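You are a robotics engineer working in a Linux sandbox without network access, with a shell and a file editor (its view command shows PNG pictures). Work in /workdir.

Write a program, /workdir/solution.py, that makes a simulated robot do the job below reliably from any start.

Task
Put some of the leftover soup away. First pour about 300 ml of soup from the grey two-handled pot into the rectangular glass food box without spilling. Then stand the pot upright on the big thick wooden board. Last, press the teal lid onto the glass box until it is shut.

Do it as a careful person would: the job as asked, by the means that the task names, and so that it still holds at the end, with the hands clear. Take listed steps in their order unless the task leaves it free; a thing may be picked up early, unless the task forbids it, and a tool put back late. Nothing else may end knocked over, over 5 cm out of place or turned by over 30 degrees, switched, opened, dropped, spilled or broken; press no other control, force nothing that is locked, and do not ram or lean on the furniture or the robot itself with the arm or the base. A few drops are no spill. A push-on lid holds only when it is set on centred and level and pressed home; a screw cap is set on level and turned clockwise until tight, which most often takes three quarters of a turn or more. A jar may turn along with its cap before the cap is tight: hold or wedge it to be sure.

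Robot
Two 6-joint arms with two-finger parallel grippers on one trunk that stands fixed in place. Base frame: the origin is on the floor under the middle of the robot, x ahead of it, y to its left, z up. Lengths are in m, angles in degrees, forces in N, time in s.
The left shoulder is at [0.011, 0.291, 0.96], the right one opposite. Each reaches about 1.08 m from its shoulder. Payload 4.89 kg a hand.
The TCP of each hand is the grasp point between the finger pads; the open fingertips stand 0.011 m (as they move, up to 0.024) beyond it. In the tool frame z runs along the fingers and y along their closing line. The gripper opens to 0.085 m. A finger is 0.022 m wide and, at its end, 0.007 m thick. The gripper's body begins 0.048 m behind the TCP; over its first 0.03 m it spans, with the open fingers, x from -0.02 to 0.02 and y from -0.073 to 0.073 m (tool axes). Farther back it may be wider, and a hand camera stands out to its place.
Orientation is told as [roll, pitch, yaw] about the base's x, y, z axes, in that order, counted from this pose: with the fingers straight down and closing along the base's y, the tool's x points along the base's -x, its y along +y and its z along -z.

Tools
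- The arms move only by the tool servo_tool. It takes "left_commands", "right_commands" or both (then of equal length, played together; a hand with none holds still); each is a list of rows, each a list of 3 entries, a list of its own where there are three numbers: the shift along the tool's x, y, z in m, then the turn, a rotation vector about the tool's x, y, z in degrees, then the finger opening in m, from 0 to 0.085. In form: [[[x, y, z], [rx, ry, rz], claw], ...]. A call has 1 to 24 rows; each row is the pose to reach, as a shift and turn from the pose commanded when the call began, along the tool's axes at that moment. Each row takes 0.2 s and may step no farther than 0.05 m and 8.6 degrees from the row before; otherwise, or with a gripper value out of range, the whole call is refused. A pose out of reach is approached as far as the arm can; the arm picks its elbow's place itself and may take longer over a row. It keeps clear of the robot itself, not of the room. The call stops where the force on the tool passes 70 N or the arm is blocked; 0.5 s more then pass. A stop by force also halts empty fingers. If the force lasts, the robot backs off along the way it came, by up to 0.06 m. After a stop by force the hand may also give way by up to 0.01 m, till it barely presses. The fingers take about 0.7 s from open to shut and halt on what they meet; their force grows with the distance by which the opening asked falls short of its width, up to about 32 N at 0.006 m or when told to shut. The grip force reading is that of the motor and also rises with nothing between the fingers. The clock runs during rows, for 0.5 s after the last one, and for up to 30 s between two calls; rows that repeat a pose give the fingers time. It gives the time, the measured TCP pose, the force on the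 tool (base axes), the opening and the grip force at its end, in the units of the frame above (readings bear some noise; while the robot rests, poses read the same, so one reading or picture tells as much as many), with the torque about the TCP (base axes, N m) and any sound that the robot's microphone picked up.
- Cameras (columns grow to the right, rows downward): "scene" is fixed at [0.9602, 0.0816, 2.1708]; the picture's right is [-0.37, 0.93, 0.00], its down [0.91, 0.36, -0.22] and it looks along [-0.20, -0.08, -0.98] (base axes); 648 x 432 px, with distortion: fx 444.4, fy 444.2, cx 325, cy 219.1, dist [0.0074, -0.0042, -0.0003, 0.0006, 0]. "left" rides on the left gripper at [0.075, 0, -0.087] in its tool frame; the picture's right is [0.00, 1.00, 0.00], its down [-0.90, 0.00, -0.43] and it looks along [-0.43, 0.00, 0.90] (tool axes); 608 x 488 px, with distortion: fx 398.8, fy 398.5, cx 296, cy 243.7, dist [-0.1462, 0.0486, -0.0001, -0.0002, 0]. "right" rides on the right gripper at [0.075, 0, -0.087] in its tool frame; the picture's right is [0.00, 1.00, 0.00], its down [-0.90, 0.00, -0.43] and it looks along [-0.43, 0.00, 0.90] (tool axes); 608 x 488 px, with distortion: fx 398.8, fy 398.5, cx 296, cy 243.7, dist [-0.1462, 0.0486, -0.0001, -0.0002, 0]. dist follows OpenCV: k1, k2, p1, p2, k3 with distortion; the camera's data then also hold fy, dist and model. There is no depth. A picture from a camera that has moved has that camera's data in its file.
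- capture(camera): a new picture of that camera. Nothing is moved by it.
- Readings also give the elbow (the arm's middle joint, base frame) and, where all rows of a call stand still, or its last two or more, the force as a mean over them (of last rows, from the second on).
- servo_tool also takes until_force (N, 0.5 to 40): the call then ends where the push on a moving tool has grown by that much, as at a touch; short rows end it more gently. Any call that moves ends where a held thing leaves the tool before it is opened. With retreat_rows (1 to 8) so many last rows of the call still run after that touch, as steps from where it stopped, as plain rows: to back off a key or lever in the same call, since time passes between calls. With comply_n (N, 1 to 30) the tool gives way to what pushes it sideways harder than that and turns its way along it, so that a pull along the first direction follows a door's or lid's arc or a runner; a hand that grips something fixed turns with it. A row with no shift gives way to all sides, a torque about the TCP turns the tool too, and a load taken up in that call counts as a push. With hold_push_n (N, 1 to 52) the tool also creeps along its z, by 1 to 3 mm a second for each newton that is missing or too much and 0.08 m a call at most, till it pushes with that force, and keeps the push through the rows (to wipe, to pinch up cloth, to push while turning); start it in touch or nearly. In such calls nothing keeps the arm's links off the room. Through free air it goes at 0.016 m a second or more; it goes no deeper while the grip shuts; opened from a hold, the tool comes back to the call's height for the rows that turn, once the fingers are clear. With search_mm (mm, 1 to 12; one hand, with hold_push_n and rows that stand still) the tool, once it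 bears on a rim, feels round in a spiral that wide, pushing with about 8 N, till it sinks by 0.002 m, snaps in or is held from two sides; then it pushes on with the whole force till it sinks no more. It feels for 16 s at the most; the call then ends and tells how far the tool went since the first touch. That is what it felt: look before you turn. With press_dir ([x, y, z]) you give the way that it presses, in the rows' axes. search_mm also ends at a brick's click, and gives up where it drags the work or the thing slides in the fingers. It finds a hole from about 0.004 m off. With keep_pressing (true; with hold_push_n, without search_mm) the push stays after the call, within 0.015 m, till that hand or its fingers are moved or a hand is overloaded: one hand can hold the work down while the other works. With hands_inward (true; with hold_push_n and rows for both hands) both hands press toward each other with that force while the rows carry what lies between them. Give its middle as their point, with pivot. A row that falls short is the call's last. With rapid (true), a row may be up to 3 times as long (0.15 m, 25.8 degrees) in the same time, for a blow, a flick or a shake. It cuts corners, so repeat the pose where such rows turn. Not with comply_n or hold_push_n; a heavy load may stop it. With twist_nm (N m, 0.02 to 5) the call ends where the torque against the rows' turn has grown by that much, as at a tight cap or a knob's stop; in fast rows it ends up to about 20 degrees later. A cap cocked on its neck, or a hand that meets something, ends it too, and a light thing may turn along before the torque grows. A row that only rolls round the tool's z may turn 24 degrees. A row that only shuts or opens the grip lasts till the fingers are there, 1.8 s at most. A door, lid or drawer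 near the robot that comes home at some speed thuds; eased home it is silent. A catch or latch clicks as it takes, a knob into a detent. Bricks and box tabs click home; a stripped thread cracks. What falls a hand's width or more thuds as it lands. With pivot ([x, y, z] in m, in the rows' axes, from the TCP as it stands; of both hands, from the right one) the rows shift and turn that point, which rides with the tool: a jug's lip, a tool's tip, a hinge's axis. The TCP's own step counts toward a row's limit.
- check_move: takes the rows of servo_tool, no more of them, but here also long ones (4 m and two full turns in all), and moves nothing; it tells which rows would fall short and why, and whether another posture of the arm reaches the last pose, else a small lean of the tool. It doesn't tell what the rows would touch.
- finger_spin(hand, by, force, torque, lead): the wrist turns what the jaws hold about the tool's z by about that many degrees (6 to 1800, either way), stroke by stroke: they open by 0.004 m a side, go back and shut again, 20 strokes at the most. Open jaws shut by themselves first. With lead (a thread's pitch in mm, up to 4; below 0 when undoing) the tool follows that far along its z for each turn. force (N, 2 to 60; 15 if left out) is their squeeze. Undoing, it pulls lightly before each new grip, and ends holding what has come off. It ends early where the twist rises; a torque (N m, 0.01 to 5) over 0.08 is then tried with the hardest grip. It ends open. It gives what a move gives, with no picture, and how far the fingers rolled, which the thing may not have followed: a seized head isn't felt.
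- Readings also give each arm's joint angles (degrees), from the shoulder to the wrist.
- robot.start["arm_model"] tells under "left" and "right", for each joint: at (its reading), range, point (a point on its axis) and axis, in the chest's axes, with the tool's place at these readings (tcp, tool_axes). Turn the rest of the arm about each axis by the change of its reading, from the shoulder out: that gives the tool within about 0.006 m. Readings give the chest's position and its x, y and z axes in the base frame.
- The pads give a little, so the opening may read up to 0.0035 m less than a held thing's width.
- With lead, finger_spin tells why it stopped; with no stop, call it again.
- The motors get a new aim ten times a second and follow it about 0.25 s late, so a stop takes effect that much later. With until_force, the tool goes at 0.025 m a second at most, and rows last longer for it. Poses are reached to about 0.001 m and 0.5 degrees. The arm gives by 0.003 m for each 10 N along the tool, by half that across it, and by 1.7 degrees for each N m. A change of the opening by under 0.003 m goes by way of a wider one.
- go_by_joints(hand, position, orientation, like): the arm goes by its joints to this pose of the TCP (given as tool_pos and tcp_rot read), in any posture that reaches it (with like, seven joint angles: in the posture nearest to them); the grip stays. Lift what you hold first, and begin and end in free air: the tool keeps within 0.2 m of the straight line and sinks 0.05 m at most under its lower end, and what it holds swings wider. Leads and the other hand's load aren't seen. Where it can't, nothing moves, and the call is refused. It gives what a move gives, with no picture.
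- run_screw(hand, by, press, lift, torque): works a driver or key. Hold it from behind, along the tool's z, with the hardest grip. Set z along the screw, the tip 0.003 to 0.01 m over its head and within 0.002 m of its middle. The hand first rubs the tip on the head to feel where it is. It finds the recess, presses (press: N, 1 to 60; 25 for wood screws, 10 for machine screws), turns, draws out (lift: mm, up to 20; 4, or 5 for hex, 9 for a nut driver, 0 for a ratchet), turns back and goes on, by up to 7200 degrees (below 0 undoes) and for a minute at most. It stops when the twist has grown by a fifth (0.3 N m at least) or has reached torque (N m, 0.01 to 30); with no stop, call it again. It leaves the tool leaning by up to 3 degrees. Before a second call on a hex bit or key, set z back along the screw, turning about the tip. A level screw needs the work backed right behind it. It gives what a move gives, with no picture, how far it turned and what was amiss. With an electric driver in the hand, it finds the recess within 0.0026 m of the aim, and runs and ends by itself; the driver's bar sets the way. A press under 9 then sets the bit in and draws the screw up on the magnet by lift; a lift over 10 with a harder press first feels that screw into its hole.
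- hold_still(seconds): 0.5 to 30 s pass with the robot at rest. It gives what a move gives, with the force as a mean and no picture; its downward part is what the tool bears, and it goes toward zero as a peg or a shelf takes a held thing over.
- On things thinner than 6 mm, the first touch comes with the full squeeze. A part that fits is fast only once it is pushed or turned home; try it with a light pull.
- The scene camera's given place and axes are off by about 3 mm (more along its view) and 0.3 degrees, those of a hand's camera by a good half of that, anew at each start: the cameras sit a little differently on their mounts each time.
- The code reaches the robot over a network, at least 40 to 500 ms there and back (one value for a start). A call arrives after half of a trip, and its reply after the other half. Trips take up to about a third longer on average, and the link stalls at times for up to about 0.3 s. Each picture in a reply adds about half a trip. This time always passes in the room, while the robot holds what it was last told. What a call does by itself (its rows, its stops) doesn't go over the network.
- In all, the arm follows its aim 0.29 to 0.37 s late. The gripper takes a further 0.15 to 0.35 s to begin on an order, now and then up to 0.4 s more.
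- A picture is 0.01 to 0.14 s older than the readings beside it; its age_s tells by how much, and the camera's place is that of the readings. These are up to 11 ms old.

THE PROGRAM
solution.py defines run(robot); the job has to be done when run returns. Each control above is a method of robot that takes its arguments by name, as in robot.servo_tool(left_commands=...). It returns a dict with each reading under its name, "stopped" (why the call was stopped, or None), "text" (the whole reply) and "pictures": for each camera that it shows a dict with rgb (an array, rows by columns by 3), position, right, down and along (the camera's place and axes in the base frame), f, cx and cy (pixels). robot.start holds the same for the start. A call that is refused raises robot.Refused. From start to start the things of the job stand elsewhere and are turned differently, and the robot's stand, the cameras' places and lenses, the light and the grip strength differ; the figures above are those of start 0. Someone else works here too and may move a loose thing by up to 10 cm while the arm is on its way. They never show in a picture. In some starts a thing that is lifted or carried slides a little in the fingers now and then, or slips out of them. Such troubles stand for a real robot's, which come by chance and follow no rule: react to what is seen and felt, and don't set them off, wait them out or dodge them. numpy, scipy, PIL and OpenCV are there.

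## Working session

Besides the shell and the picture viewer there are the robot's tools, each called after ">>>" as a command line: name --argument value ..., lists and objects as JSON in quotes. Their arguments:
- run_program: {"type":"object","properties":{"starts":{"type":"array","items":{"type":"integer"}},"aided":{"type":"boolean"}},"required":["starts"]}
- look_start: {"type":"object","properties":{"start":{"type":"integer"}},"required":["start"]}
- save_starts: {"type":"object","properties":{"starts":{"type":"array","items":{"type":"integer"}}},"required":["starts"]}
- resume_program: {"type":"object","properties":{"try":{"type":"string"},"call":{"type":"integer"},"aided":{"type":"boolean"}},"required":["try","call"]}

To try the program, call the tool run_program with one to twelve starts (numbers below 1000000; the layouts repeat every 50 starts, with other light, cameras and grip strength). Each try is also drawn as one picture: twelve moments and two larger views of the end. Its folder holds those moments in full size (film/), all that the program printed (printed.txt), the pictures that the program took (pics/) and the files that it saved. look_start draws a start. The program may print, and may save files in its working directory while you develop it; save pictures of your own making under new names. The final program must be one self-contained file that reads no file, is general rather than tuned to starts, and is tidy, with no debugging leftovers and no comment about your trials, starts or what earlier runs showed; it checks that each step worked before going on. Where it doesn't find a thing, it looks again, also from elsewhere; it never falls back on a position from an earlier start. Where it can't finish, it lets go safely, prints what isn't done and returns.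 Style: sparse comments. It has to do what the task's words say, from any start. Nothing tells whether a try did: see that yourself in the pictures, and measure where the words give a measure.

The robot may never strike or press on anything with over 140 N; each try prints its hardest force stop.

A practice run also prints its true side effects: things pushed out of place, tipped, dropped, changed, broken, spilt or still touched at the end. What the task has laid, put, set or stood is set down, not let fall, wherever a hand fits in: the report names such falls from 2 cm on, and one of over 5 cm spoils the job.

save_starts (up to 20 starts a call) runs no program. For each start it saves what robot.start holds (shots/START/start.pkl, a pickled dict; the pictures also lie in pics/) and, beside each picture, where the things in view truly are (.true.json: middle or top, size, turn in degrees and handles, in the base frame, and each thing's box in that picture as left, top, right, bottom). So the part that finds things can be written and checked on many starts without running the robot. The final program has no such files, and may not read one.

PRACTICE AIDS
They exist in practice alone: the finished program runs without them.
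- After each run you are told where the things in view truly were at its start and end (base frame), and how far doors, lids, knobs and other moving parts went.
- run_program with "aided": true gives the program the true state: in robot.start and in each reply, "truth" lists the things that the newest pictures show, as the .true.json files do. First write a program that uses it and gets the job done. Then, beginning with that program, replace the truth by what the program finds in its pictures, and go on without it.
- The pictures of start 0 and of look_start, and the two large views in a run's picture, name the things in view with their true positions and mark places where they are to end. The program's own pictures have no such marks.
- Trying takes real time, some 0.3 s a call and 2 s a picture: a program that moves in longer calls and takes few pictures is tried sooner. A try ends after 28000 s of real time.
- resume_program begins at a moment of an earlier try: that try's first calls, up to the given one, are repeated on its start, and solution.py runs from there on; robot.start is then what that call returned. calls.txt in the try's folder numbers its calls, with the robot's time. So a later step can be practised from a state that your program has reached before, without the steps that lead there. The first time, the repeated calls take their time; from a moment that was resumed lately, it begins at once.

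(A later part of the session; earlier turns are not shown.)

```bash
cd /workdir && wc -l src/*.py && cat src/a_geom.py src/c_arms.py
```

```text
  105 src/a_geom.py
  194 src/b_vision.py
  167 src/c_arms.py
  227 src/d_plan.py
   65 src/e_eyes.py
  228 src/f_pot.py
  191 src/g_lid.py
   21 src/h_run.py
 1198 total
"""Pour 300 ml of soup into the glass box, stand the pot on the board, press the lid on."""
import contextlib
import itertools

import cv2
import numpy as np
from scipy.spatial.transform import Rotation

HANDS = ("left", "right")
OTHER = {"left": "right", "right": "left"}
SIDE = {"left": 1, "right": -1}
X, Y, Z = np.eye(3)
FINGERS_DOWN = np.diag([-1.0, 1.0, -1.0])

COUNTER_Z = 0.92
POT_RADIUS, POT_FOOT_RADIUS = 0.121, 0.112
HANDLE_REACH, HANDLE_HEIGHT, RIM_OVER_HANDLE = 0.158, 0.088, 0.010
BOX_HALF, BOX_HEIGHT = (0.097, 0.067), 0.059
LID_HALF, LID_HALF_THICK = (0.102, 0.0705), 0.005
BOARD_HALF, BOARD_TOP = (0.21, 0.188), 0.042
FINGERTIP = 0.024


class Failure(Exception):
    """A step can't be done."""


class Mishap(Failure):
    """A carry went wrong; it is worth a new grasp."""


def unit(v):
    v = np.asarray(v, float)
    return v / np.linalg.norm(v, axis=-1, keepdims=True)


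def shift(x=0.0, y=0.0, z=0.0):
    T = np.eye(4)
    T[:3, 3] = x, y, z
    return T


def turn(axis, degrees):
    T = np.eye(4)
    T[:3, :3] = Rotation.from_rotvec(unit(axis) * np.radians(degrees)).as_matrix()
    return T


def pose(position, rotation):
    T = shift(*position)
    T[:3, :3] = rotation
    return T


def flat(x, y, z, yaw):
    return shift(x, y, z) @ turn(Z, yaw)


def raised(T, z):
    return shift(z=z - T[2, 3]) @ T


def aimed(position, z, y):
    z = unit(z)
    y = unit(y - z * np.dot(y, z))
    return pose(position, np.column_stack([np.cross(y, z), y, z]))


def yaw_of(T):
    return np.degrees(np.arctan2(T[1, 0], T[0, 0]))


def place(T, points):
    return np.asarray(points) @ np.swapaxes(T[..., :3, :3], -1, -2) + T[..., None, :3, 3]


def apart(A, B):
    angle = Rotation.from_matrix(A[:3, :3].T @ B[:3, :3]).magnitude()
    return np.linalg.norm(A[:3, 3] - B[:3, 3]), np.degrees(angle)


def blend(A, B, s):
    w = Rotation.from_matrix(A[:3, :3].T @ B[:3, :3]).as_rotvec()
    return pose((1 - s) * A[:3, 3] + s * B[:3, 3], A[:3, :3] @ Rotation.from_rotvec(s * w).as_matrix())


def like_turned(T, other):
    """Of the two half turns of a symmetric thing, the one nearer to the other pose."""
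    return T if T[:3, 0] @ other[:3, 0] >= 0 else T @ turn(Z, 180)


def differs(A, B, metres, degrees):
    distance, angle = apart(like_turned(A, B), B)
    return distance > metres or angle > degrees


def ramp(value, low, high):
    return np.clip((value - low) / (high - low), 0, 1)


def outline(half, power, z=0.0, count=96):
    t = (np.arange(count) + 0.5) * 2 * np.pi / count
    c, s = np.cos(t), np.sin(t)
    r = (np.abs(c) ** power + np.abs(s) ** power) ** (-1 / power)
    return np.column_stack([half[0] * r * c, half[1] * r * s, np.full(count, z)])


# ---------------------------------------------------------------- arms

ARM_BASE = np.array([0.06, -0.42, 0.96])
UPPER_ARM, FOREARM, WRIST_SIDE, WRIST_LINK, WRIST_TO_TCP = 0.425, 0.392, 0.134, 0.1, 0.242
JOINT_LOW, JOINT_HIGH = np.array([[-170, -95, -90, -66, -150, -175], [170, 112, 158, 273, 150, 175]])
CAMERA = pose([0.075, 0, -0.087], np.column_stack([Y, [-0.9029, 0, -0.43], [-0.43, 0, 0.9029]]))
FULLY_OPEN = 0.085
JOINT_RADIUS = 0.06
LONGEST_REST = 3.0


def mirrored(x, y, z):
    return [[a * x, b * y, z] for a in (-1, 1) for b in (-1, 1)]


HAND_HULL = np.array(mirrored(0.011, 0.022, 0.022) + mirrored(0.011, 0.033, -0.015) + mirrored(0.02, 0.052, -0.048)
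                     + mirrored(0.02, 0.067, -0.08) + mirrored(0.035, 0.035, -0.11) + mirrored(0.035, 0.035, -0.17)
                     + [[0.1, y, z] for y in (-0.025, 0.025) for z in (-0.07, -0.115)])


class Posture:
    """Inverse kinematics for any array of tool poses. Room is the margin to reach and joint limits, in m."""

    def __init__(self, hand, T, flipped=False):
        T = np.asarray(T)
        mirror = np.array([1, -SIDE[hand], 1])
        x, z, tcp = (T[..., :3, k] * mirror for k in (0, 2, 3))
        wrist = tcp - WRIST_TO_TCP * z - ARM_BASE
        spread = np.hypot(wrist[..., 0], wrist[..., 1])
        q1 = np.arctan2(wrist[..., 1], wrist[..., 0]) - np.arcsin(np.minimum(WRIST_SIDE / spread, 1))
        ahead = np.stack([np.cos(q1), np.sin(q1), 0 * q1], -1)
        aside = np.cross(Z, ahead)
        cos5 = np.clip((z * aside).sum(-1), -1 + 1e-9, 1 - 1e-9)
        q5 = np.arccos(cos5) * np.where(flipped, -1, 1)
        link = np.cross((z - aside * cos5[..., None]) / np.sin(q5)[..., None], aside)
        knuckle = wrist - WRIST_LINK * link
        out, up = (knuckle * ahead).sum(-1), knuckle[..., 2]
        reach = np.hypot(out, up)
        q3 = np.arccos(np.clip((reach ** 2 - UPPER_ARM ** 2 - FOREARM ** 2) / (2 * UPPER_ARM * FOREARM), -1, 1))
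        q2 = np.arctan2(out, up) - np.arctan2(FOREARM * np.sin(q3), UPPER_ARM + FOREARM * np.cos(q3))
        q4 = q2 + q3 - np.arctan2(-link[..., 2], (link * ahead).sum(-1))
        q6 = np.arctan2(-(x * np.cross(z, link)).sum(-1), -(x * link).sum(-1))
        q = np.degrees(np.stack([q1, q2, q3, q4, q5, q6], -1))
        q[..., 3] = (q[..., 3] + 76) % 360 - 76
        spare_angle = np.minimum(np.minimum(q - JOINT_LOW, JOINT_HIGH - q).min(-1), np.abs(q[..., 4]) - 8)
        elbow = UPPER_ARM * (np.sin(q2)[..., None] * ahead + np.cos(q2)[..., None] * Z)
        self.angles = q
        self.room = np.minimum(UPPER_ARM + FOREARM - reach, spare_angle / 250)
        self.wrist_above = link[..., 2] < -0.8
        self.joints = (np.stack([elbow, knuckle - WRIST_SIDE * aside, knuckle, wrist, tcp - ARM_BASE], -2) + ARM_BASE) * mirror

    def line(self):
        shares = np.linspace(0, 1, 6)[:, None, None]
        return ((1 - shares) * self.joints[:-1] + shares * self.joints[1:]).reshape(-1, 3)

    def is_smooth(self):
        return self.room.min() > 0 and np.abs(np.diff(self.angles, axis=0)).max(initial=0) < 30


def eased(start, goal, step, angle):
    """Poses that leave and arrive gently, at most a step and an angle apart."""
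    distance, degrees = apart(start, goal)
    count = int(np.ceil(np.pi / 2 * max(distance / step, degrees / angle, 1)))
    return [blend(start, goal, (1 - np.cos(np.pi * k / count)) / 2) for k in range(1, count + 1)]


def ask(robot, control, **arguments):
    """A call that moves nothing, and so may be repeated if it is refused."""
    for _ in range(4):
        with contextlib.suppress(robot.Refused):
            return getattr(robot, control)(**arguments)
    raise Failure(f"the robot keeps refusing {control}")


class Arms:
    def __init__(self, robot):
        self.robot, self.reading, self.sounds = robot, dict(robot.start), []
        self.aim = {hand: self.pose(hand) for hand in HANDS}
        self.opening = {hand: float(np.clip(self.width(hand), 0, FULLY_OPEN)) for hand in HANDS}

    def pose(self, hand):
        rotation = Rotation.from_euler("xyz", self.reading[hand + "_tcp_rot"], degrees=True).as_matrix()
        return pose(self.reading[hand + "_tool_pos"], rotation @ FINGERS_DOWN)

    def width(self, hand):
        return self.reading[hand + "_grip_width"]

    def force(self, hand):
        return np.array(self.reading[hand + "_contact_force"], float)

    def is_flipped(self, hand):
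        return self.reading[hand + "_joint angles"][5] < 0

    def posture(self, hand):
        return Posture(hand, self.aim[hand], self.is_flipped(hand))

    def note(self, reply, hands):
        self.reading.update(reply)
        self.sounds += [str(reply["heard"])] if reply.get("heard") else []
        arrived = not reply["stopped"] and not any("hand out of reach" in key for key in reply)
        if not arrived:
            self.aim.update({hand: self.pose(hand) for hand in hands})
        return arrived

    def follow(self, paths, **options):
        """Play a list of poses for each hand, one pose a row. False if a stop or the reach ended it."""
        for first in range(0, len(next(iter(paths.values()))), 24):
            commands = {}
            for hand, path in paths.items():
                rows = np.linalg.inv(self.aim[hand]) @ np.array(path[first:first + 24])
                turns = Rotation.from_matrix(rows[:, :3, :3]).as_rotvec(degrees=True)
                commands[hand + "_commands"] = [[row[:3, 3].tolist(), w.tolist(), self.opening[hand]] for row, w in zip(rows, turns)]
            try:
                reply = self.robot.servo_tool(**commands, **options)
            except self.robot.Refused as refusal:
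                reply = dict(ask(self.robot, "hold_still", seconds=0.5), stopped=repr(refusal))
            self.aim.update({hand: path[first:first + 24][-1] for hand, path in paths.items()})
            if not self.note(reply, paths):
                return False
        return True

    def move(self, goals, step=0.045, angle=8.0, **options):
        paths = {hand: eased(self.aim[hand], goal, step, angle) for hand, goal in goals.items()}
        count = max(map(len, paths.values()))
        return self.follow({hand: path + path[-1:] * (count - len(path)) for hand, path in paths.items()}, **options)

    def move_by(self, hands, offset, **options):
        return self.move({hand: shift(*offset) @ self.aim[hand] for hand in hands}, **options)

    def rise(self, hand, height):
        """Lift a hand, drawing it in toward its shoulder where straight up is out of reach."""
        inward = unit((ARM_BASE * [1, -SIDE[hand], 1] - self.aim[hand][:3, 3]) * [1, 1, 0])
        goals = np.array([shift(*(height * Z + d * inward)) @ self.aim[hand] for d in (0, 0.03, 0.06, 0.1, 0.15, -0.03)])
        return self.move({hand: goals[np.minimum(Posture(hand, goals, self.is_flipped(hand)).room, 0.004).argmax()]})

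    def travel(self, hand, goal, flipped=False, splits=2):
        """Through free air: straight where the posture allows it, else by the joints, in parts if need be."""
        if flipped == self.is_flipped(hand) and Posture(hand, eased(self.aim[hand], goal, 0.045, 8.0), flipped).is_smooth():
            if self.move({hand: goal}):
                return True
        angles = Posture(hand, goal, flipped).angles
        orientation = Rotation.from_matrix(goal[:3, :3] @ FINGERS_DOWN).as_euler("xyz", degrees=True)
        try:
            reply = self.robot.go_by_joints(hand=hand, position=goal[:3, 3].tolist(), orientation=orientation.tolist(),
                                            like=np.insert(angles, 2, 0.0).tolist())
        except self.robot.Refused:
            stops = [(blend(self.aim[hand], goal, share), flip) for share in (0.25, 0.4, 0.5, 0.6, 0.75) for flip in (False, True)]
            stops = [stop for stop in stops if splits and Posture(hand, *stop).room > 0]
            middle = (self.posture(hand).angles + angles) / 2
            stop = min(stops, key=lambda stop: np.abs(Posture(hand, *stop).angles - middle).sum(), default=None)
            return stop is not None and self.travel(hand, *stop, splits - 1) and self.travel(hand, goal, flipped, splits - 1)
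        self.aim[hand] = goal
        return self.note(reply, [hand]) and flipped == self.is_flipped(hand)

    def set_fingers(self, hands, opening):
        self.opening.update(dict.fromkeys(hands, opening))
        self.follow({hand: [self.aim[hand]] for hand in hands})

    def feel(self, seconds):
        """The force on each hand, as a mean over one or more short rests."""
        count, forces = int(np.ceil(seconds / LONGEST_REST)), []
        for _ in range(count):
            self.note(ask(self.robot, "hold_still", seconds=seconds / count), ())
            forces.append([self.reading[hand + "_mean force"] for hand in HANDS])
        return dict(zip(HANDS, np.mean(forces, 0)))
```

```bash
cd /workdir && cat src/g_lid.py src/h_run.py
```

```text
# ---------------------------------------------------------------- the lid

LID_OPENING = 0.03
HELD_LID = (0.005, 0.016)
LID_DROOP = 0.003
OPEN_FINGERTIP = 0.011


class LidWork:
    def __init__(self, arms, eyes):
        self.arms, self.eyes = arms, eyes
        self.box = self.edge = self.lid = self.grip = self.picked_flipped = None

    def shut(self, box, edge):
        self.box, self.edge, failed, tolerance = box, edge, [], (0.016, 8)
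        self.arms.sounds.clear()
        for _ in range(14):
            on_box = self.survey()
            self.eyes.park("right")
            if on_box:
                if differs(self.lid, shift(z=0.002) @ self.box, *tolerance):
                    self.slide(self.box)
                if self.press():
                    return
                tolerance = (0.003, 2)
                continue
            room, grip, flipped = plan_pick(self.lid, self.box, self.edge, failed)
            if room < 0.003:
                self.slide(plan_slide(self.lid, self.box, self.edge))
            elif not (self.pick(grip, flipped) and self.lay()):
                self.put_back()
                failed.append(grip)
        raise Failure("the lid could not be shut")

    def shows_on_box(self, views):
        """A lid far from where the box was, and no soup showing there, means that both were moved."""
        lid, contrast = search(views, LID, shift(z=0.002) @ self.box, 0.12)
        on_counter = search(views, LID, raised(self.box, COUNTER_Z + LID_HALF_THICK), 0.18)[1]
        if contrast[0] < max(LID.least, on_counter[0]):
            return False
        self.lid = like_turned(lid, self.box)
        soup = views[0].share("soup in glass", place(self.box, FILLED_BOX.top * [0.9, 0.9, 1]))
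        if differs(self.lid, self.box, 0.03, 90) and soup < 0.1:
            self.box = raised(self.lid, self.box[2, 3])
        return True

    def survey(self):
        """Find the box and the lid, and tell whether the lid lies on the box."""
        eyes = self.eyes
        for hand in HANDS:
            eyes.point(hand, self.box[:3, 3])
            views = eyes.look(hand)
            if self.shows_on_box(views):
                return True
            if spot(views, FILLED_BOX, self.box) is not None:
                break
        self.box = eyes.find(FILLED_BOX, views, self.box)
        scene = eyes.look("scene")
        self.lid = eyes.find(LID, views + scene)
        eyes.point("left", self.lid[:3, 3])
        views = eyes.look("left")
        self.lid = facing_ahead(eyes.find(LID, views, self.lid))
        eyes.align_scene(scene[0], LID, self.lid)
        edge = counter_edge(views[0], self.lid[1, 3] - 0.2, self.lid[1, 3] + 0.2)
        if abs(edge - self.edge) < 0.01:
            self.edge = edge
        return False

    def holds_lid(self):
        return self.grip is not None and HELD_LID[0] < self.arms.width("left") < HELD_LID[1]

    def sags(self, view):
        """The hand camera sees a well held lid edge on, and nothing teal just under it."""
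        under = self.arms.pose("left") @ np.linalg.inv(self.grip) @ shift(-0.08) @ turn(Y, 10) @ shift(0.08)
        return view.share("teal", place(under, LID.top[LID.top[:, 0] > 0] * [0.9, 0.9, 0])) > 0.2

    def has_moved(self):
        seen = spot(self.eyes.look("scene"), LID, self.lid)
        return seen is not None and differs(seen, self.lid, 0.009, 5)

    def pick(self, grip, flipped):
        arms = self.arms
        before = shift(-0.035) @ self.lid @ grip
        arms.opening["left"] = LID_OPENING
        if not self.eyes.go("left", shift(z=LID_LIFT + 0.05) @ before, flipped) or self.has_moved():
            return False
        if not arms.move({"left": before}) or self.has_moved():
            arms.rise("left", LID_LIFT + 0.05)
            return False
        arms.move({"left": self.lid @ grip}, step=0.01, until_force=6)
        arms.set_fingers(["left"], 0.0)
        self.grip, self.picked_flipped = grip, flipped
        return self.holds_lid() and arms.move_by(["left"], LID_LIFT * Z, step=0.025) and self.holds_lid()

    def put_back(self):
        """Lay a held lid where it came from, and get the hand away."""
        arms = self.arms
        if self.grip is None:
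            return
        if self.holds_lid():
            arms.rise("left", max(COUNTER_Z + LID_LIFT - arms.aim["left"][2, 3], 0))
            if not arms.travel("left", shift(z=LID_LIFT) @ self.lid @ self.grip, self.picked_flipped):
                raise Failure("the left arm finds no way back with the lid")
            arms.move({"left": shift(z=0.01) @ self.lid @ self.grip}, step=0.015)
            arms.move({"left": self.lid @ self.grip}, step=0.004, until_force=5)
        self.grip = None
        arms.set_fingers(["left"], LID_OPENING)
        arms.move_by(["left"], -0.04 * X, step=0.01)
        arms.rise("left", LID_LIFT + 0.05)

    def hover_over_box(self):
        """Gives the box as the scene camera sees it, turned away from the hand, or None if the lid is badly held."""
        arms, eyes = self.arms, self.eyes
        for _ in range(3):
            seen = spot(eyes.look("scene"), FILLED_BOX, self.box)
            if seen is not None and differs(seen, self.box, 0.012, 4):
                self.box = seen
            room, end, flipped = plan_lay(self.grip, self.box if seen is None else seen)
            if room < 0 or not arms.travel("left", lid_over(end, 0.006, 0.08) @ self.grip, flipped):
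                break
            views = eyes.look("left")
            if not self.holds_lid() or self.sags(views[0]):
                break
            from_here = spot(views, FILLED_BOX, self.box)
            if from_here is None or not differs(from_here, self.box, 0.02, 10):
                return end
            arms.travel("left", shift(z=LID_LIFT) @ self.lid @ self.grip, self.picked_flipped)
        return None

    def lay(self):
        """Hook the far edge of the lid over the rim and draw the lower finger out. The scene camera has seen the
        box and now sees the held lid, so that its own error drops out."""
        arms = self.arms
        end = self.hover_over_box()
        if end is None or not arms.move({"left": lid_over(end, 0.006, 0.015) @ self.grip}, step=0.02):
            return False
        held = shift(z=-LID_DROOP) @ arms.pose("left") @ np.linalg.inv(self.grip)
        seen = spot(self.eyes.look("scene"), LID, held)
        if not self.holds_lid() or seen is not None and differs(seen, held, 0.025, 15):
            return False
        grip = self.grip if seen is None else np.linalg.inv(shift(z=LID_DROOP) @ like_turned(seen, held)) @ arms.pose("left")
        arms.move({"left": lid_over(end, 0.006, 0.015) @ grip}, step=0.01)
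        arms.move({"left": lid_over(end, 0.006, -0.001) @ grip}, step=0.004, until_force=4)
        arms.move_by(["left"], -0.006 * end[:3, 0], step=0.002, until_force=4)
        self.grip = None
        arms.set_fingers(["left"], 0.02)
        arms.move_by(["left"], -0.04 * end[:3, 0], step=0.006)
        arms.rise("left", 0.17)
        return True

    def touch(self, tool, opening):
        """Come down on the lid till the fingertips feel it."""
        arms = self.arms
        arms.opening["left"] = opening
        return (self.eyes.go("left", shift(z=0.12) @ tool) and arms.move({"left": shift(z=0.015) @ tool})
                and not arms.move({"left": shift(z=-0.012) @ tool}, step=0.003, until_force=3))

    def lift_off(self):
        self.arms.move_by(["left"], 0.05 * Z, step=0.02)
        self.arms.aim["left"] = self.arms.pose("left")
        self.arms.rise("left", 0.08)

    def slide(self, goal):
        """Shift and turn the lid under two fingertips."""
        arms = self.arms
        start = raised(self.lid, self.lid[2, 3] + LID_HALF_THICK)
        goal = raised(like_turned(goal, start), start[2, 3])
        tool = plan_touch([start, goal], OPEN_FINGERTIP)
        if self.touch(start @ tool, FULLY_OPEN):
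            onto = arms.aim["left"] @ np.linalg.inv(start @ tool)
            path = [onto @ T @ tool for T in eased(start, goal, 0.008, 3)]
            arms.follow({"left": path[:1] * 3 + path + path[-1:] * 2}, hold_push_n=4)
            self.lid = raised(goal, self.lid[2, 3])
        self.lift_off()

    def has_snapped(self):
        return any("snap" in sound for sound in self.arms.sounds)

    def press(self):
        """Press the middle of the lid till it snaps, feeling about for the seat if it doesn't at once."""
        arms = self.arms
        top = raised(self.lid, self.box[2, 3] + LID_HALF_THICK)
        if self.touch(top @ plan_touch([top], FINGERTIP), 0.0):
            down = (arms.aim["left"][:3, :3].T @ -Z).tolist()
            arms.follow({"left": [arms.aim["left"]] * 14}, press_dir=down, hold_push_n=35)
            if not self.has_snapped():
                arms.follow({"left": [arms.aim["left"]] * 14}, press_dir=down, hold_push_n=45, search_mm=8)
        self.lift_off()
        return self.has_snapped()


# ---------------------------------------------------------------- the job

def run(robot):
    arms = Arms(robot)
    eyes = Eyes(robot, arms)
    pot, lid = PotWork(arms, eyes), LidWork(arms, eyes)
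    steps = [("pour the soup", lambda: pot.with_pot(pot.pour)),
             ("stand the pot on the board", lambda: pot.with_pot(pot.stand_on_board)),
             ("shut the box", lambda: lid.shut(pot.box, pot.edge))]
    try:
        while steps:
            steps[0][1]()
            steps.pop(0)
        print(f"Done, with about {pot.poured / SOUP_WEIGHT * 300:.0f} ml in the box.")
    except Failure as reason:
        print(f"Not done: {', '.join(name for name, _ in steps)} ({reason}).")
    for tidy in (pot.put_back, lid.put_back, lambda: eyes.park("left"), lambda: eyes.park("right")):
        with contextlib.suppress(Failure):
            tidy()
```

```bash
cd /workdir && cat src/f_pot.py
```

```text
# ---------------------------------------------------------------- the pot

SOUP_WEIGHT = 3.0
HANDLE_OPENING = 0.03
HELD_HANDLE = (0.006, 0.02)


class PotWork:
    def __init__(self, arms, eyes):
        self.arms, self.eyes = arms, eyes
        self.pot = self.box = self.board = self.edge = self.home = self.grips = self.full_weight = None
        self.poured = 0.0

    def box_shape(self):
        return FILLED_BOX if self.poured > 1 else EMPTY_BOX

    def survey(self):
        arms, eyes = self.arms, self.eyes
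        for hand in HANDS:
            arms.opening[hand] = FULLY_OPEN
            eyes.go(hand, SURVEY[hand])
        *close, scene = eyes.look(*HANDS, "scene")
        self.edge = np.median([counter_edge(view, -0.25, 0.3) for view in close + [scene]])
        self.pot = facing_ahead(eyes.find(POT, close))
        eyes.align_scene(scene, POT, self.pot)
        views = close + [View(scene.picture, eyes.correction["scene"])]
        self.box = eyes.find(self.box_shape(), views)
        self.board = eyes.find(BOARD, views)

    def is_still_there(self, cameras, metres=0.007, degrees=4):
        seen = spot(self.eyes.look(*cameras), POT, self.pot)
        return seen is not None and not differs(seen, self.pot, metres, degrees)

    def holds_handle(self, hand):
        return HELD_HANDLE[0] < self.arms.width(hand) < HELD_HANDLE[1]

    def take(self):
        """Get both handles in the fingers, turning the pot on the counter first where they are out of reach."""
        failed = np.zeros(len(HANDLE_GRIPS))
        for attempt in range(10):
            self.survey()
            solids = [box_solid(self.box), board_solid(self.board)]
            later = np.array([min(plan_pour(grips, self.box)[1], plan_stand(grips, self.board)[1]) for grips in HANDLE_GRIPS])
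            now = np.array([pick_room(grips, self.pot, solids) for grips in HANDLE_GRIPS])
            rooms = np.minimum(now, 0.015) + np.minimum(later - 0.01, 0) - min(later.max() - 0.01, 0) - 0.004 * failed
            if rooms.max() < (0.008 if attempt < 2 else 0.002):
                self.drag(*plan_drag(self.pot, solids, self.edge, later)[1:3])
                failed[:] = 0
            elif self.grasp(HANDLE_GRIPS[rooms.argmax()]):
                return
            else:
                failed[rooms.argmax()] += 1
        raise Failure("the pot's handles could not be grasped")

    def drag(self, hand, path):
        arms = self.arms
        self.eyes.park(OTHER[hand])
        arms.opening[hand] = HANDLE_OPENING
        if not self.eyes.go(hand, shift(z=DRAG_LIFT) @ path[0]):
            return
        arms.move({hand: shift(z=0.06) @ path[0]})
        if self.is_still_there((hand, "scene")) and arms.move({hand: path[0]}, step=0.01, until_force=8):
            arms.set_fingers([hand], 0.0)
            if self.holds_handle(hand):
                arms.follow({hand: [blend(A, B, s) for A, B in zip(path, path[1:]) for s in (0.5, 1.0)]})
            arms.set_fingers([hand], HANDLE_OPENING)
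        arms.move_by([hand], 0.04 * Z, step=0.015)
        arms.rise(hand, 0.11)

    def hands_at(self, pot, grips, back=0.0):
        return {hand: pot @ grips[hand] @ shift(z=-back) for hand in HANDS}

    def grasp(self, grips):
        arms, cameras = self.arms, HANDS + ("scene",)
        arms.opening.update(dict.fromkeys(HANDS, HANDLE_OPENING))
        above = self.hands_at(shift(z=PICK_LIFT) @ self.pot, grips, BACK_OFF)
        if not (all(arms.travel(hand, T) for hand, T in above.items()) and self.is_still_there(cameras, 0.02, 90)):
            return False
        if not (arms.move(self.hands_at(self.pot, grips, BACK_OFF), step=0.02, until_force=10) and self.is_still_there(cameras)):
            for hand in HANDS:
                arms.rise(hand, PICK_LIFT)
            return False
        if arms.move(self.hands_at(self.pot, grips), step=0.01, until_force=8):
            arms.set_fingers(HANDS, 0.0)
            if all(map(self.holds_handle, HANDS)):
                self.grips, self.home = grips, self.pot
                return True
        self.let_go()
        return False

    def let_go(self):
        arms = self.arms
        arms.set_fingers(HANDS, HANDLE_OPENING)
        self.grips = None
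        for hand in HANDS:
            arms.move({hand: arms.aim[hand] @ shift(z=-BACK_OFF)}, step=0.015)
            arms.rise(hand, 0.11)

    def with_pot(self, work):
        """Do the work with the pot in both hands. After a mishap, set it down and take it anew."""
        for _ in range(3):
            try:
                if self.grips is None:
                    self.take()
                    self.carry_to(raised(self.pot, CARRY_Z), step=0.015)
                return work()
            except Mishap as mishap:
                print("Trouble:", mishap)
                self.put_back()
        raise Failure("the pot could not be carried")

    def put_back(self):
        if self.grips is None:
            return
        held = sum(map(self.holds_handle, HANDS))
        if held == 2:
            with contextlib.suppress(Mishap):
                self.carry_to(flat(*self.pot[:2, 3], self.pot[2, 3], yaw_of(self.pot)))
                self.carry_to(raised(self.home, self.pot[2, 3]))
        if held:
            self.set_down()
        self.let_go()

    def carry(self, pots):
        arrived = self.arms.follow({hand: [pot @ self.grips[hand] for pot in pots] for hand in HANDS})
        self.pot = pots[-1] if arrived else self.arms.aim["left"] @ np.linalg.inv(self.grips["left"])
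        if not all(map(self.holds_handle, HANDS)):
            raise Mishap("a handle of the pot slipped out")
        if not arrived:
            raise Mishap("the arms were stopped while they carried the pot")

    def carry_to(self, goal, step=0.03, angle=3.0):
        distance, degrees = apart(self.pot, goal)
        self.carry(eased(self.pot, goal, max(step, distance / 15.2), max(angle, degrees / 15.2)))

    def carry_over_board(self):
        """Gives the pose in which the pot is to stand there."""
        goal = plan_stand(self.grips, self.board)[0]
        halfway = blend(self.pot, goal, 0.5)
        self.carry_to(raised(halfway, max(halfway[2, 3], self.pot[2, 3])))
        self.carry_to(shift(z=0.025) @ goal)
        return goal

    def weight(self, seconds):
        return -sum(self.arms.feel(seconds).values())[2]

    def hover_over_box(self):
        """Bring the pot to the box. Unless the box shows in its place under it, look for it with the pot aside."""
        eyes, shape, confirmed = self.eyes, self.box_shape(), False
        for _ in range(4):
            heading = plan_pour(self.grips, self.box)[0]
            self.carry_to(pouring(self.box, heading, 0))
            if self.full_weight is None:
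                self.full_weight = self.weight(60)
            seen = spot(eyes.look(*HANDS, "scene"), shape, self.box, np.sum)
            if confirmed or seen is not None and not differs(seen, self.box, 0.012, 12):
                return heading
            halfway = raised(blend(self.pot, plan_stand(self.grips, self.board)[0], 0.5), CARRY_Z)
            self.carry_over_board()
            views = eyes.look("scene")
            seen = spot(views, shape, self.box)
            seen = spot(views, shape) if seen is None else seen
            self.carry_to(halfway)
            if seen is None:
                raise Mishap("the glass box is out of sight")
            confirmed = not differs(seen, self.box, 0.012, 12)
            self.box = self.box if confirmed else seen
        raise Failure("the glass box doesn't stay in its place")

    def tilt(self, heading, start, end, speed):
        count = int(np.ceil(abs(end - start) / speed * np.pi / 2)) + 1
        shares = (1 - np.cos(np.pi * np.arange(1, count + 1) / count)) / 2
        self.carry([pouring(self.box, heading, start + s * (end - start)) for s in shares])
        return end

    def pour(self):
        """Tip the pot step by step and weigh what has left it."""
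        for _ in range(3):
            heading = self.hover_over_box()
            angle = self.tilt(heading, 0, 36, 2.5)
            while self.poured < SOUP_WEIGHT - 0.08 and angle < 80:
                missing = SOUP_WEIGHT - self.poured
                angle = self.tilt(heading, angle, angle + np.clip(4.2 * missing, 0.6, 6), 0.8)
                self.weight(3)
                self.poured = self.full_weight - self.weight(6 if missing > 2.6 else 24)
            self.tilt(heading, angle, 0, 4.5)
            self.poured = self.full_weight - self.weight(30)
            if self.poured > SOUP_WEIGHT - 0.3:
                return
        raise Failure("too little soup came out")

    def stand_on_board(self):
        eyes = self.eyes
        for _ in range(4):
            goal = self.carry_over_board()
            seen = spot(eyes.look("scene"), BOARD, self.board)
            if seen is None or board_solid(seen).beside(goal[:3, 3]) < board_solid(self.board).beside(goal[:3, 3]) + 0.025:
                break
            self.board = seen
        self.set_down()
        self.let_go()
        eyes.park(*HANDS)
        standing = eyes.find(POT, eyes.look("scene"), self.pot)
        if self.pot[2, 3] < COUNTER_Z + HANDLE_HEIGHT + 0.01 or board_solid(self.board).beside(standing[:3, 3]) > -0.07:
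            raise Mishap("the pot doesn't stand on the board")

    def hands_height(self):
        return np.mean([self.arms.aim[hand][2, 3] for hand in HANDS])

    def set_down(self):
        """Lower to the touch, then let each hand give way till it feels nothing, so that the pot settles on a slope too."""
        arms, carried = self.arms, self.weight(2)
        for _ in range(12):
            arrived = arms.move_by(HANDS, (COUNTER_Z + HANDLE_HEIGHT - self.hands_height()) * Z, step=0.006, until_force=5)
            if arrived or self.weight(1) < carried - 1.5:
                break
        for _ in range(30):
            forces = arms.feel(0.6)
            if max(map(np.linalg.norm, forces.values())) < 2.5:
                break
            goals = {}
            for hand, force in forces.items():
                twist = Rotation.from_rotvec(np.clip(arms.reading[hand + "_wrist_torque"], -1, 1) * 0.7, degrees=True)
                goals[hand] = pose(arms.aim[hand][:3, 3] + 0.0002 * np.clip(force, -15, 15), twist.as_matrix() @ arms.aim[hand][:3, :3])
            arms.move(goals)
        self.pot = raised(self.pot, self.hands_height())
```

```bash
cd /workdir && cat src/d_plan.py src/e_eyes.py
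```

```text
# ---------------------------------------------------------------- planning

CARRY_Z = COUNTER_Z + BOX_HEIGHT + 0.160
STAND_Z = COUNTER_Z + BOARD_TOP + HANDLE_HEIGHT
PICK_LIFT = CARRY_Z - COUNTER_Z - HANDLE_HEIGHT
BACK_OFF = 0.055
STEEPEST_POUR = 62.0
DRAG_PIVOT, DRAG_LIFT = 0.055, 0.1
ENOUGH_ROOM = 0.012


class Solid:
    """A rounded block that stands on the counter."""

    def __init__(self, T, half, rounding, top):
        self.T, self.half, self.rounding, self.top = T, np.array(half), rounding, top

    def beside(self, points):
        d = np.abs((points[..., :2] - self.T[:2, 3]) @ self.T[:2, :2]) - self.half + self.rounding
        return np.linalg.norm(np.maximum(d, 0), axis=-1) + np.minimum(d.max(-1), 0) - self.rounding

    def gap(self, points):
        return np.maximum(self.beside(points), points[..., 2] - self.top)


def counter_solid(edge):
    return Solid(shift(edge + 1), (1, 2), 0, COUNTER_Z)


def box_solid(box):
    return Solid(box, BOX_HALF, 0.025, box[2, 3])


def board_solid(board):
    return Solid(board, BOARD_HALF, 0, COUNTER_Z + BOARD_TOP)


def pot_solid(pot):
    return Solid(pot, (POT_RADIUS, POT_RADIUS), POT_RADIUS, pot[2, 3] + RIM_OVER_HANDLE)


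def room_for(hand, T, solids=()):
    """The least margin, in m, to the arm's limits, to the solids and to what lies flat on the counter."""
    posture = Posture(hand, T)
    wrist = posture.joints[..., 1:4, :]
    room = np.minimum(posture.room, counter_solid(0.5).gap(wrist).min(-1) - JOINT_RADIUS - 2 * LID_HALF_THICK)
    for solid in solids:
        room = np.minimum(room, solid.gap(place(np.asarray(T), HAND_HULL)).min(-1))
        room = np.minimum(room, solid.gap(wrist).min(-1) - JOINT_RADIUS)
    return room


def view_poses(hand, target, distance, lowest):
    """Reachable tool poses whose camera sees the target past the fingers, the steepest view first."""
    toward = np.degrees(np.arctan2(target[1] + SIDE[hand] * ARM_BASE[1], target[0] - ARM_BASE[0]))
    poses = []
    for slant, swing, roll in itertools.product(range(15, 60, 5), (0, -25, 25), (0, 140, -140)):
        sight = shift(*target) @ turn(Z, toward + swing) @ turn(Y, -slant) @ shift(0, 0, distance)
        camera = sight @ pose([0, 0, 0], np.column_stack([Y, X, -Z])) @ turn(Z, roll) @ turn(X, -8)
        poses.append((slant + 0.2 * abs(swing) + 0.1 * abs(roll), camera @ np.linalg.inv(CAMERA)))
    poses = np.array([T for _, T in sorted(poses, key=lambda p: p[0])])
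    return poses[(Posture(hand, poses).room > ENOUGH_ROOM) & (poses[:, 2, 3] > lowest)]


def facing_ahead(T):
    return like_turned(T, np.eye(4))


def handle_grip(hand, slant, slope):
    """The tool in the pot's frame: from outside and behind, one finger under the handle and one over it."""
    s, a = SIDE[hand], np.radians(slant)
    level = aimed([0, 0, 0], [np.sin(a), -s * np.cos(a), 0], -s * Z)
    return shift(-0.004, s * HANDLE_REACH) @ turn(X, s * slope) @ level


HANDLE_GRIPS = [{"left": handle_grip("left", *left), "right": handle_grip("right", *right)} for left, right in (
    ((35, 32), (35, 32)), ((45, 30), (45, 30)), ((35, 40), (35, 40)), ((22, 34), (22, 34)), ((45, 40), (45, 40)),
    ((50, 36), (35, 25)), ((58, 38), (35, 17)))]


def carry_room(grips, pots, solids=(), back=0.0):
    return np.minimum(*(room_for(hand, np.asarray(pots) @ grips[hand] @ shift(z=-back), solids) for hand in HANDS))


def pouring(box, heading, tilt):
    """The pot's pose with its lip about over the middle of the box. The soup clings and lands behind the lip."""
    across = np.radians(heading - yaw_of(box))
    to_wall = 1 / np.hypot(np.cos(across) / BOX_HALF[0], np.sin(across) / BOX_HALF[1])
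    lip = POT_RADIUS * np.cos(np.radians(tilt)) + RIM_OVER_HANDLE * np.sin(np.radians(tilt))
    return flat(*box[:2, 3], CARRY_Z, heading) @ shift(0.01 - lip - 0.7 * (to_wall - BOX_HALF[1])) @ turn(Y, tilt)


def plan_pour(grips, box):
    headings = np.arange(-40, 41, 2)
    pots = [[pouring(box, heading, tilt) for tilt in (0, 30, 48, STEEPEST_POUR)] for heading in headings]
    room = carry_room(grips, pots).min(1)
    best = (np.minimum(room, 0.05) - 1e-4 * np.abs(headings)).argmax()
    return headings[best], room[best]


def plan_stand(grips, board):
    """The reachable place that lies deepest inside the board."""
    spots = place(board, at_height(np.stack(np.meshgrid(*2 * [np.arange(-0.12, 0.121, 0.01)]), -1).reshape(-1, 2), 0))
    depth = -board_solid(board).beside(spots)
    spots, depth = spots[depth > 0.085], depth[depth > 0.085]
    pots = np.array([[flat(x, y, STAND_Z, yaw) for yaw in range(-20, 41, 10)] for x, y, _ in spots])
    room = np.min([carry_room(grips, shift(z=lift) @ pots, back=back) for lift, back in ((-0.025, 0), (0.025, 0), (0, BACK_OFF))], 0)
    worth = np.minimum(room + 0.5 * np.minimum(depth - 0.125, 0)[:, None], ENOUGH_ROOM)
    best = np.unravel_index((worth + 0.02 * depth[:, None] + 0.005 * room).argmax(), room.shape)
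    return pots[best], worth[best]


def pick_room(grips, pots, solids):
    return np.min([carry_room(grips, shift(z=lift) @ pots, near, back)
                   for lift, near in ((0, solids), (PICK_LIFT, ())) for back in (0, BACK_OFF)], 0)


def plan_drag(pot, solids, edge, later_room):
    """Turn and shift the pot by one handle. It swings about a point beyond its middle, and can be pulled or pushed
    along the handles. Gives the hand, its poses and the room that the carry will have afterwards."""
    near = 1 if pot[0, 1] < 0 else -1
    start = np.degrees(np.arctan2(near * pot[1, 1], near * pot[0, 1])) % 360
    ends = np.concatenate([np.arange(60, 131, 10), np.arange(230, 301, 10)])
    end, pull, drift, last = np.array(list(itertools.product(
        ends, (-0.03, 0, 0.03, 0.06, 0.09, 0.12), (-0.05, -0.025, 0, 0.025, 0.05), (-0.03, 0, 0.03, 0.06)))).T
    phase = np.diff(np.clip(np.arange(21)[:, None] - [0, 4, 17], 0, [4, 13, 3]) / [4, 13, 3], axis=0, prepend=0)
    swing = np.radians(end - start)[:, None] * phase[:, 1]
    angle = np.radians(start) + swing.cumsum(1)
    outward = pull[:, None] * phase[:, 0] + drift[:, None] * np.abs(swing) + last[:, None] * phase[:, 2]
    way = np.stack([np.cos(angle - swing / 2), np.sin(angle - swing / 2), 0 * angle], -1)
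    centres = pot[:3, 3] + (outward[..., None] * way + DRAG_PIVOT * swing[..., None] * np.cross(Z, way)).cumsum(1)
    frames = np.tile(np.eye(4), angle.shape + (1, 1))
    frames[..., :3, :3] = Rotation.from_rotvec(angle.reshape(-1, 1) * Z).as_matrix().reshape(angle.shape + (3, 3))
    frames[..., :3, 3] = centres

    gaps = [solid.beside(centres) - POT_RADIUS for solid in solids] + [centres[..., 0] - edge - 0.09]
    crowding = sum(np.maximum(np.minimum(gap[:, :1], 0.025) - gap, 0).max(1) for gap in gaps)
    pushing = np.maximum(-outward, 0).sum(1)
    effort = 0.02 * np.abs(outward).sum(1) + 0.05 * pushing + 0.001 * np.abs(swing).sum(1)
    results = frames[:, -1] @ turn(Z, -90)
    results[results[:, 0, 0] < 0] @= turn(Z, 180)
    afterwards = np.max([np.minimum(pick_room(grips, results, solids), room + 0.02) for grips, room in zip(HANDLE_GRIPS, later_room)], 0)
    worth = np.minimum(afterwards, 0.03) - 2 * crowding - effort
    shortlist = np.argsort(-worth)[:60]
    options = []
    for hand, lean, roll in itertools.product(HANDS, (0, -20, 20), (90, -90)):
        tools = frames[shortlist] @ shift(HANDLE_REACH, 0, 0.004) @ turn(X, lean) @ turn(Y, 10) @ turn(Z, roll) @ pose([0, 0, 0], FINGERS_DOWN)
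        lifted = shift(z=DRAG_LIFT) @ tools[:, [0, -1]]
        posture = Posture(hand, tools)
        room = np.minimum(posture.room.min(1), Posture(hand, lifted).room.min(1))
        room -= np.abs(np.diff(posture.angles, axis=1)).max((1, 2)) > 40
        total = worth[shortlist] + 10 * np.minimum(room - 0.005, 0) - 1e-4 * abs(lean)
        best = total.argmax()
        options.append((total[best], hand, tools[best], results[shortlist[best]]))
    return max(options, key=lambda option: option[0])


LID_TILT = 6.3
LID_LIFT = 0.14
LID_SHORT = 0.09


def lid_grip(heading, upper, depth):
    """The tool in the lid's frame: level at its near end, one finger under the lid and one over it."""
    c, s = np.cos(np.radians(heading)), np.sin(np.radians(heading))
    return aimed([depth - LID_HALF[0] - 0.022 * c - 0.011 * abs(s), -0.05 * s, 0], [c, s, 0], upper * Z)


def lid_over(box, beyond, lift, tilt=LID_TILT):
    """The lid tipped about the far rim of the box."""
    return box @ shift(BOX_HALF[0] + beyond, 0, lift) @ turn(Y, tilt) @ shift(-BOX_HALF[0])


def level_room(tools):
    """For a level tool: the room along these poses with the wrist above it, and whether that posture is the flipped one."""
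    postures = [Posture("left", tools, flipped) for flipped in (False, True)]
    rooms = [posture.room.min() if posture.wrist_above.all() else -1 for posture in postures]
    return max(rooms), bool(np.argmax(rooms))


def plan_lay(grip, box):
    """The end of the box from which the lid is laid on: the room, the box's pose and the posture."""
    options = []
    for end in (box, box @ turn(Z, 180)):
        room, flipped = level_room(np.array([lid_over(end, *at) for at in ((0, 0.08), (0.006, 0), (-0.04, 0), (-0.04, 0.08))]) @ grip)
        options.append((room, end, flipped))
    return max(options, key=lambda option: option[0])


def plan_pick(lid, box, edge, failed=()):
    """The grip on the overhanging lid that suits both picking and laying: the room, the grip and the posture.
    Grips near a corner are the firmer ones."""
    depth = min(0.023, edge - place(lid, [[-LID_HALF[0], 0, 0]])[0, 0] - 0.008)
    options = [(-1, -1, None, False)]
    for heading in range(-65, 46, 5) if depth > 0.013 else ():
        grip = lid_grip(heading, 1 if heading > -20 else -1, depth)
        tools = np.array([shift(back, 0, lift) @ lid @ grip for back in (-0.035, 0) for lift in (0, LID_LIFT)])
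        room, flipped = level_room(tools)
        if counter_solid(edge).gap(place(tools, HAND_HULL)).min() > 0.005:
            room = min(room, plan_lay(grip, box)[0], 0.02)
            like_failed = sum(apart(grip, other)[1] < 12 for other in failed)
            options.append((room + 3e-4 * min(abs(heading), 35) - 2e-5 * abs(heading) - 0.012 * like_failed, room, grip, flipped))
    return max(options, key=lambda option: option[0])[1:]


def plan_slide(lid, box, edge):
    """The place at the counter's edge to which the lid is slid so that it overhangs."""
    options = []
    for y in np.arange(0.25, 0.56, 0.025):
        goal = flat(edge + LID_HALF[0] - 0.035, y, lid[2, 3], 0)
        sweep = place(np.array([blend(lid, goal, s) for s in np.linspace(0.1, 1, 10)]), LID.top)
        room = min(plan_pick(goal, box, edge)[0], box_solid(box).beside(sweep).min(), 0.02)
        options.append((room - 0.02 * abs(y - lid[1, 3]), goal))
    return max(options, key=lambda option: option[0])[1]


def plan_touch(places, apart_by):
    """A tool pose, in the lid's frame, for fingertips on the middle of the lid at each of these places."""
    options = []
    for lean, roll in itertools.product((0, 10, 20), range(-180, 180, 30)):
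        tool = turn(Z, roll) @ turn(Y, -lean) @ pose([0, 0, 0], FINGERS_DOWN) @ shift(z=-apart_by)
        posture = Posture("left", np.array([shift(z=lift) @ T @ tool for T in places for lift in (0, 0.12)]))
        twist = np.abs(posture.angles[:, 5] - 90).max()
        options.append((min(posture.room.min(), 0.02) - 4e-4 * lean - 2e-5 * twist, tool))
    return max(options, key=lambda option: option[0])[1]


# ---------------------------------------------------------------- looking

SAFE_Z = 1.16
PARKED = {hand: pose([0.40, 0.36 * SIDE[hand], 1.27], FINGERS_DOWN) for hand in HANDS}
SURVEY = {hand: shift(0.57, 0.25 * SIDE[hand], 1.35) @ turn(Y, -5) @ pose([0, 0, 0], FINGERS_DOWN) for hand in HANDS}


class Eyes:
    def __init__(self, robot, arms):
        self.robot, self.arms = robot, arms
        self.correction = {camera: np.zeros(3) for camera in HANDS + ("scene",)}

    def look(self, *cameras):
        return [View(ask(self.robot, "capture", camera=camera)["pictures"][camera], self.correction[camera]) for camera in cameras]

    def park(self, *hands):
        for hand in hands:
            low = SAFE_Z - self.arms.aim[hand][2, 3]
            if low > 0:
                self.arms.rise(hand, low)
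            if differs(self.arms.aim[hand], PARKED[hand], 0.01, 3) or self.arms.is_flipped(hand):
                if not self.arms.travel(hand, PARKED[hand]):
                    raise Failure(f"the {hand} arm finds no way back")

    def go(self, hand, goal, flipped=False):
        """Take an empty hand through free air, by way of its parking place where there is no direct way."""
        if self.arms.travel(hand, goal, flipped):
            return True
        self.park(hand)
        return self.arms.travel(hand, goal, flipped)

    def point(self, hand, target, distance=0.36):
        """Bring a hand's camera to where it sees the target, clear of the other arm."""
        self.park(OTHER[hand])
        other = self.arms.posture(OTHER[hand]).line()
        for T in view_poses(hand, target, distance, SAFE_Z):
            if np.linalg.norm(Posture(hand, T).line()[:, None] - other, axis=-1).min() > 0.17:
                self.arms.opening[hand] = FULLY_OPEN
                return self.go(hand, T)
        return False

    def find(self, shape, views=(), near=None):
        """Use the views at hand, then look again from elsewhere."""
        T = spot(views, shape, near) if views else None
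        targets = [np.array([x, y, COUNTER_Z]) for x in (0.72, 0.9) for y in (0.25, -0.1, -0.45)]
        if near is not None:
            targets.insert(0, near[:3, 3])
        for target in targets:
            for hand in HANDS[::1 if target[1] > 0 else -1]:
                if T is None:
                    self.point(hand, target, 0.45)
                    views = self.look(hand, "scene")
                    T = spot(views, shape, near) if near is not None else None
                    T = spot(views, shape) if T is None else T
        if T is None:
            raise Failure(f"the {shape.name} is nowhere to be seen")
        return T

    def align_scene(self, scene, shape, T):
        """The hand cameras are the more exact ones: shift the scene camera till it agrees with them on this thing."""
        seen, contrast = refine([scene], shape, T, (0.025, 0.012, 0.004))
        if contrast[0] > shape.least and not differs(seen, T, 0.03, 4):
            self.correction["scene"] = scene.eye - scene.picture["position"] + T[:3, 3] - seen[:3, 3]
```

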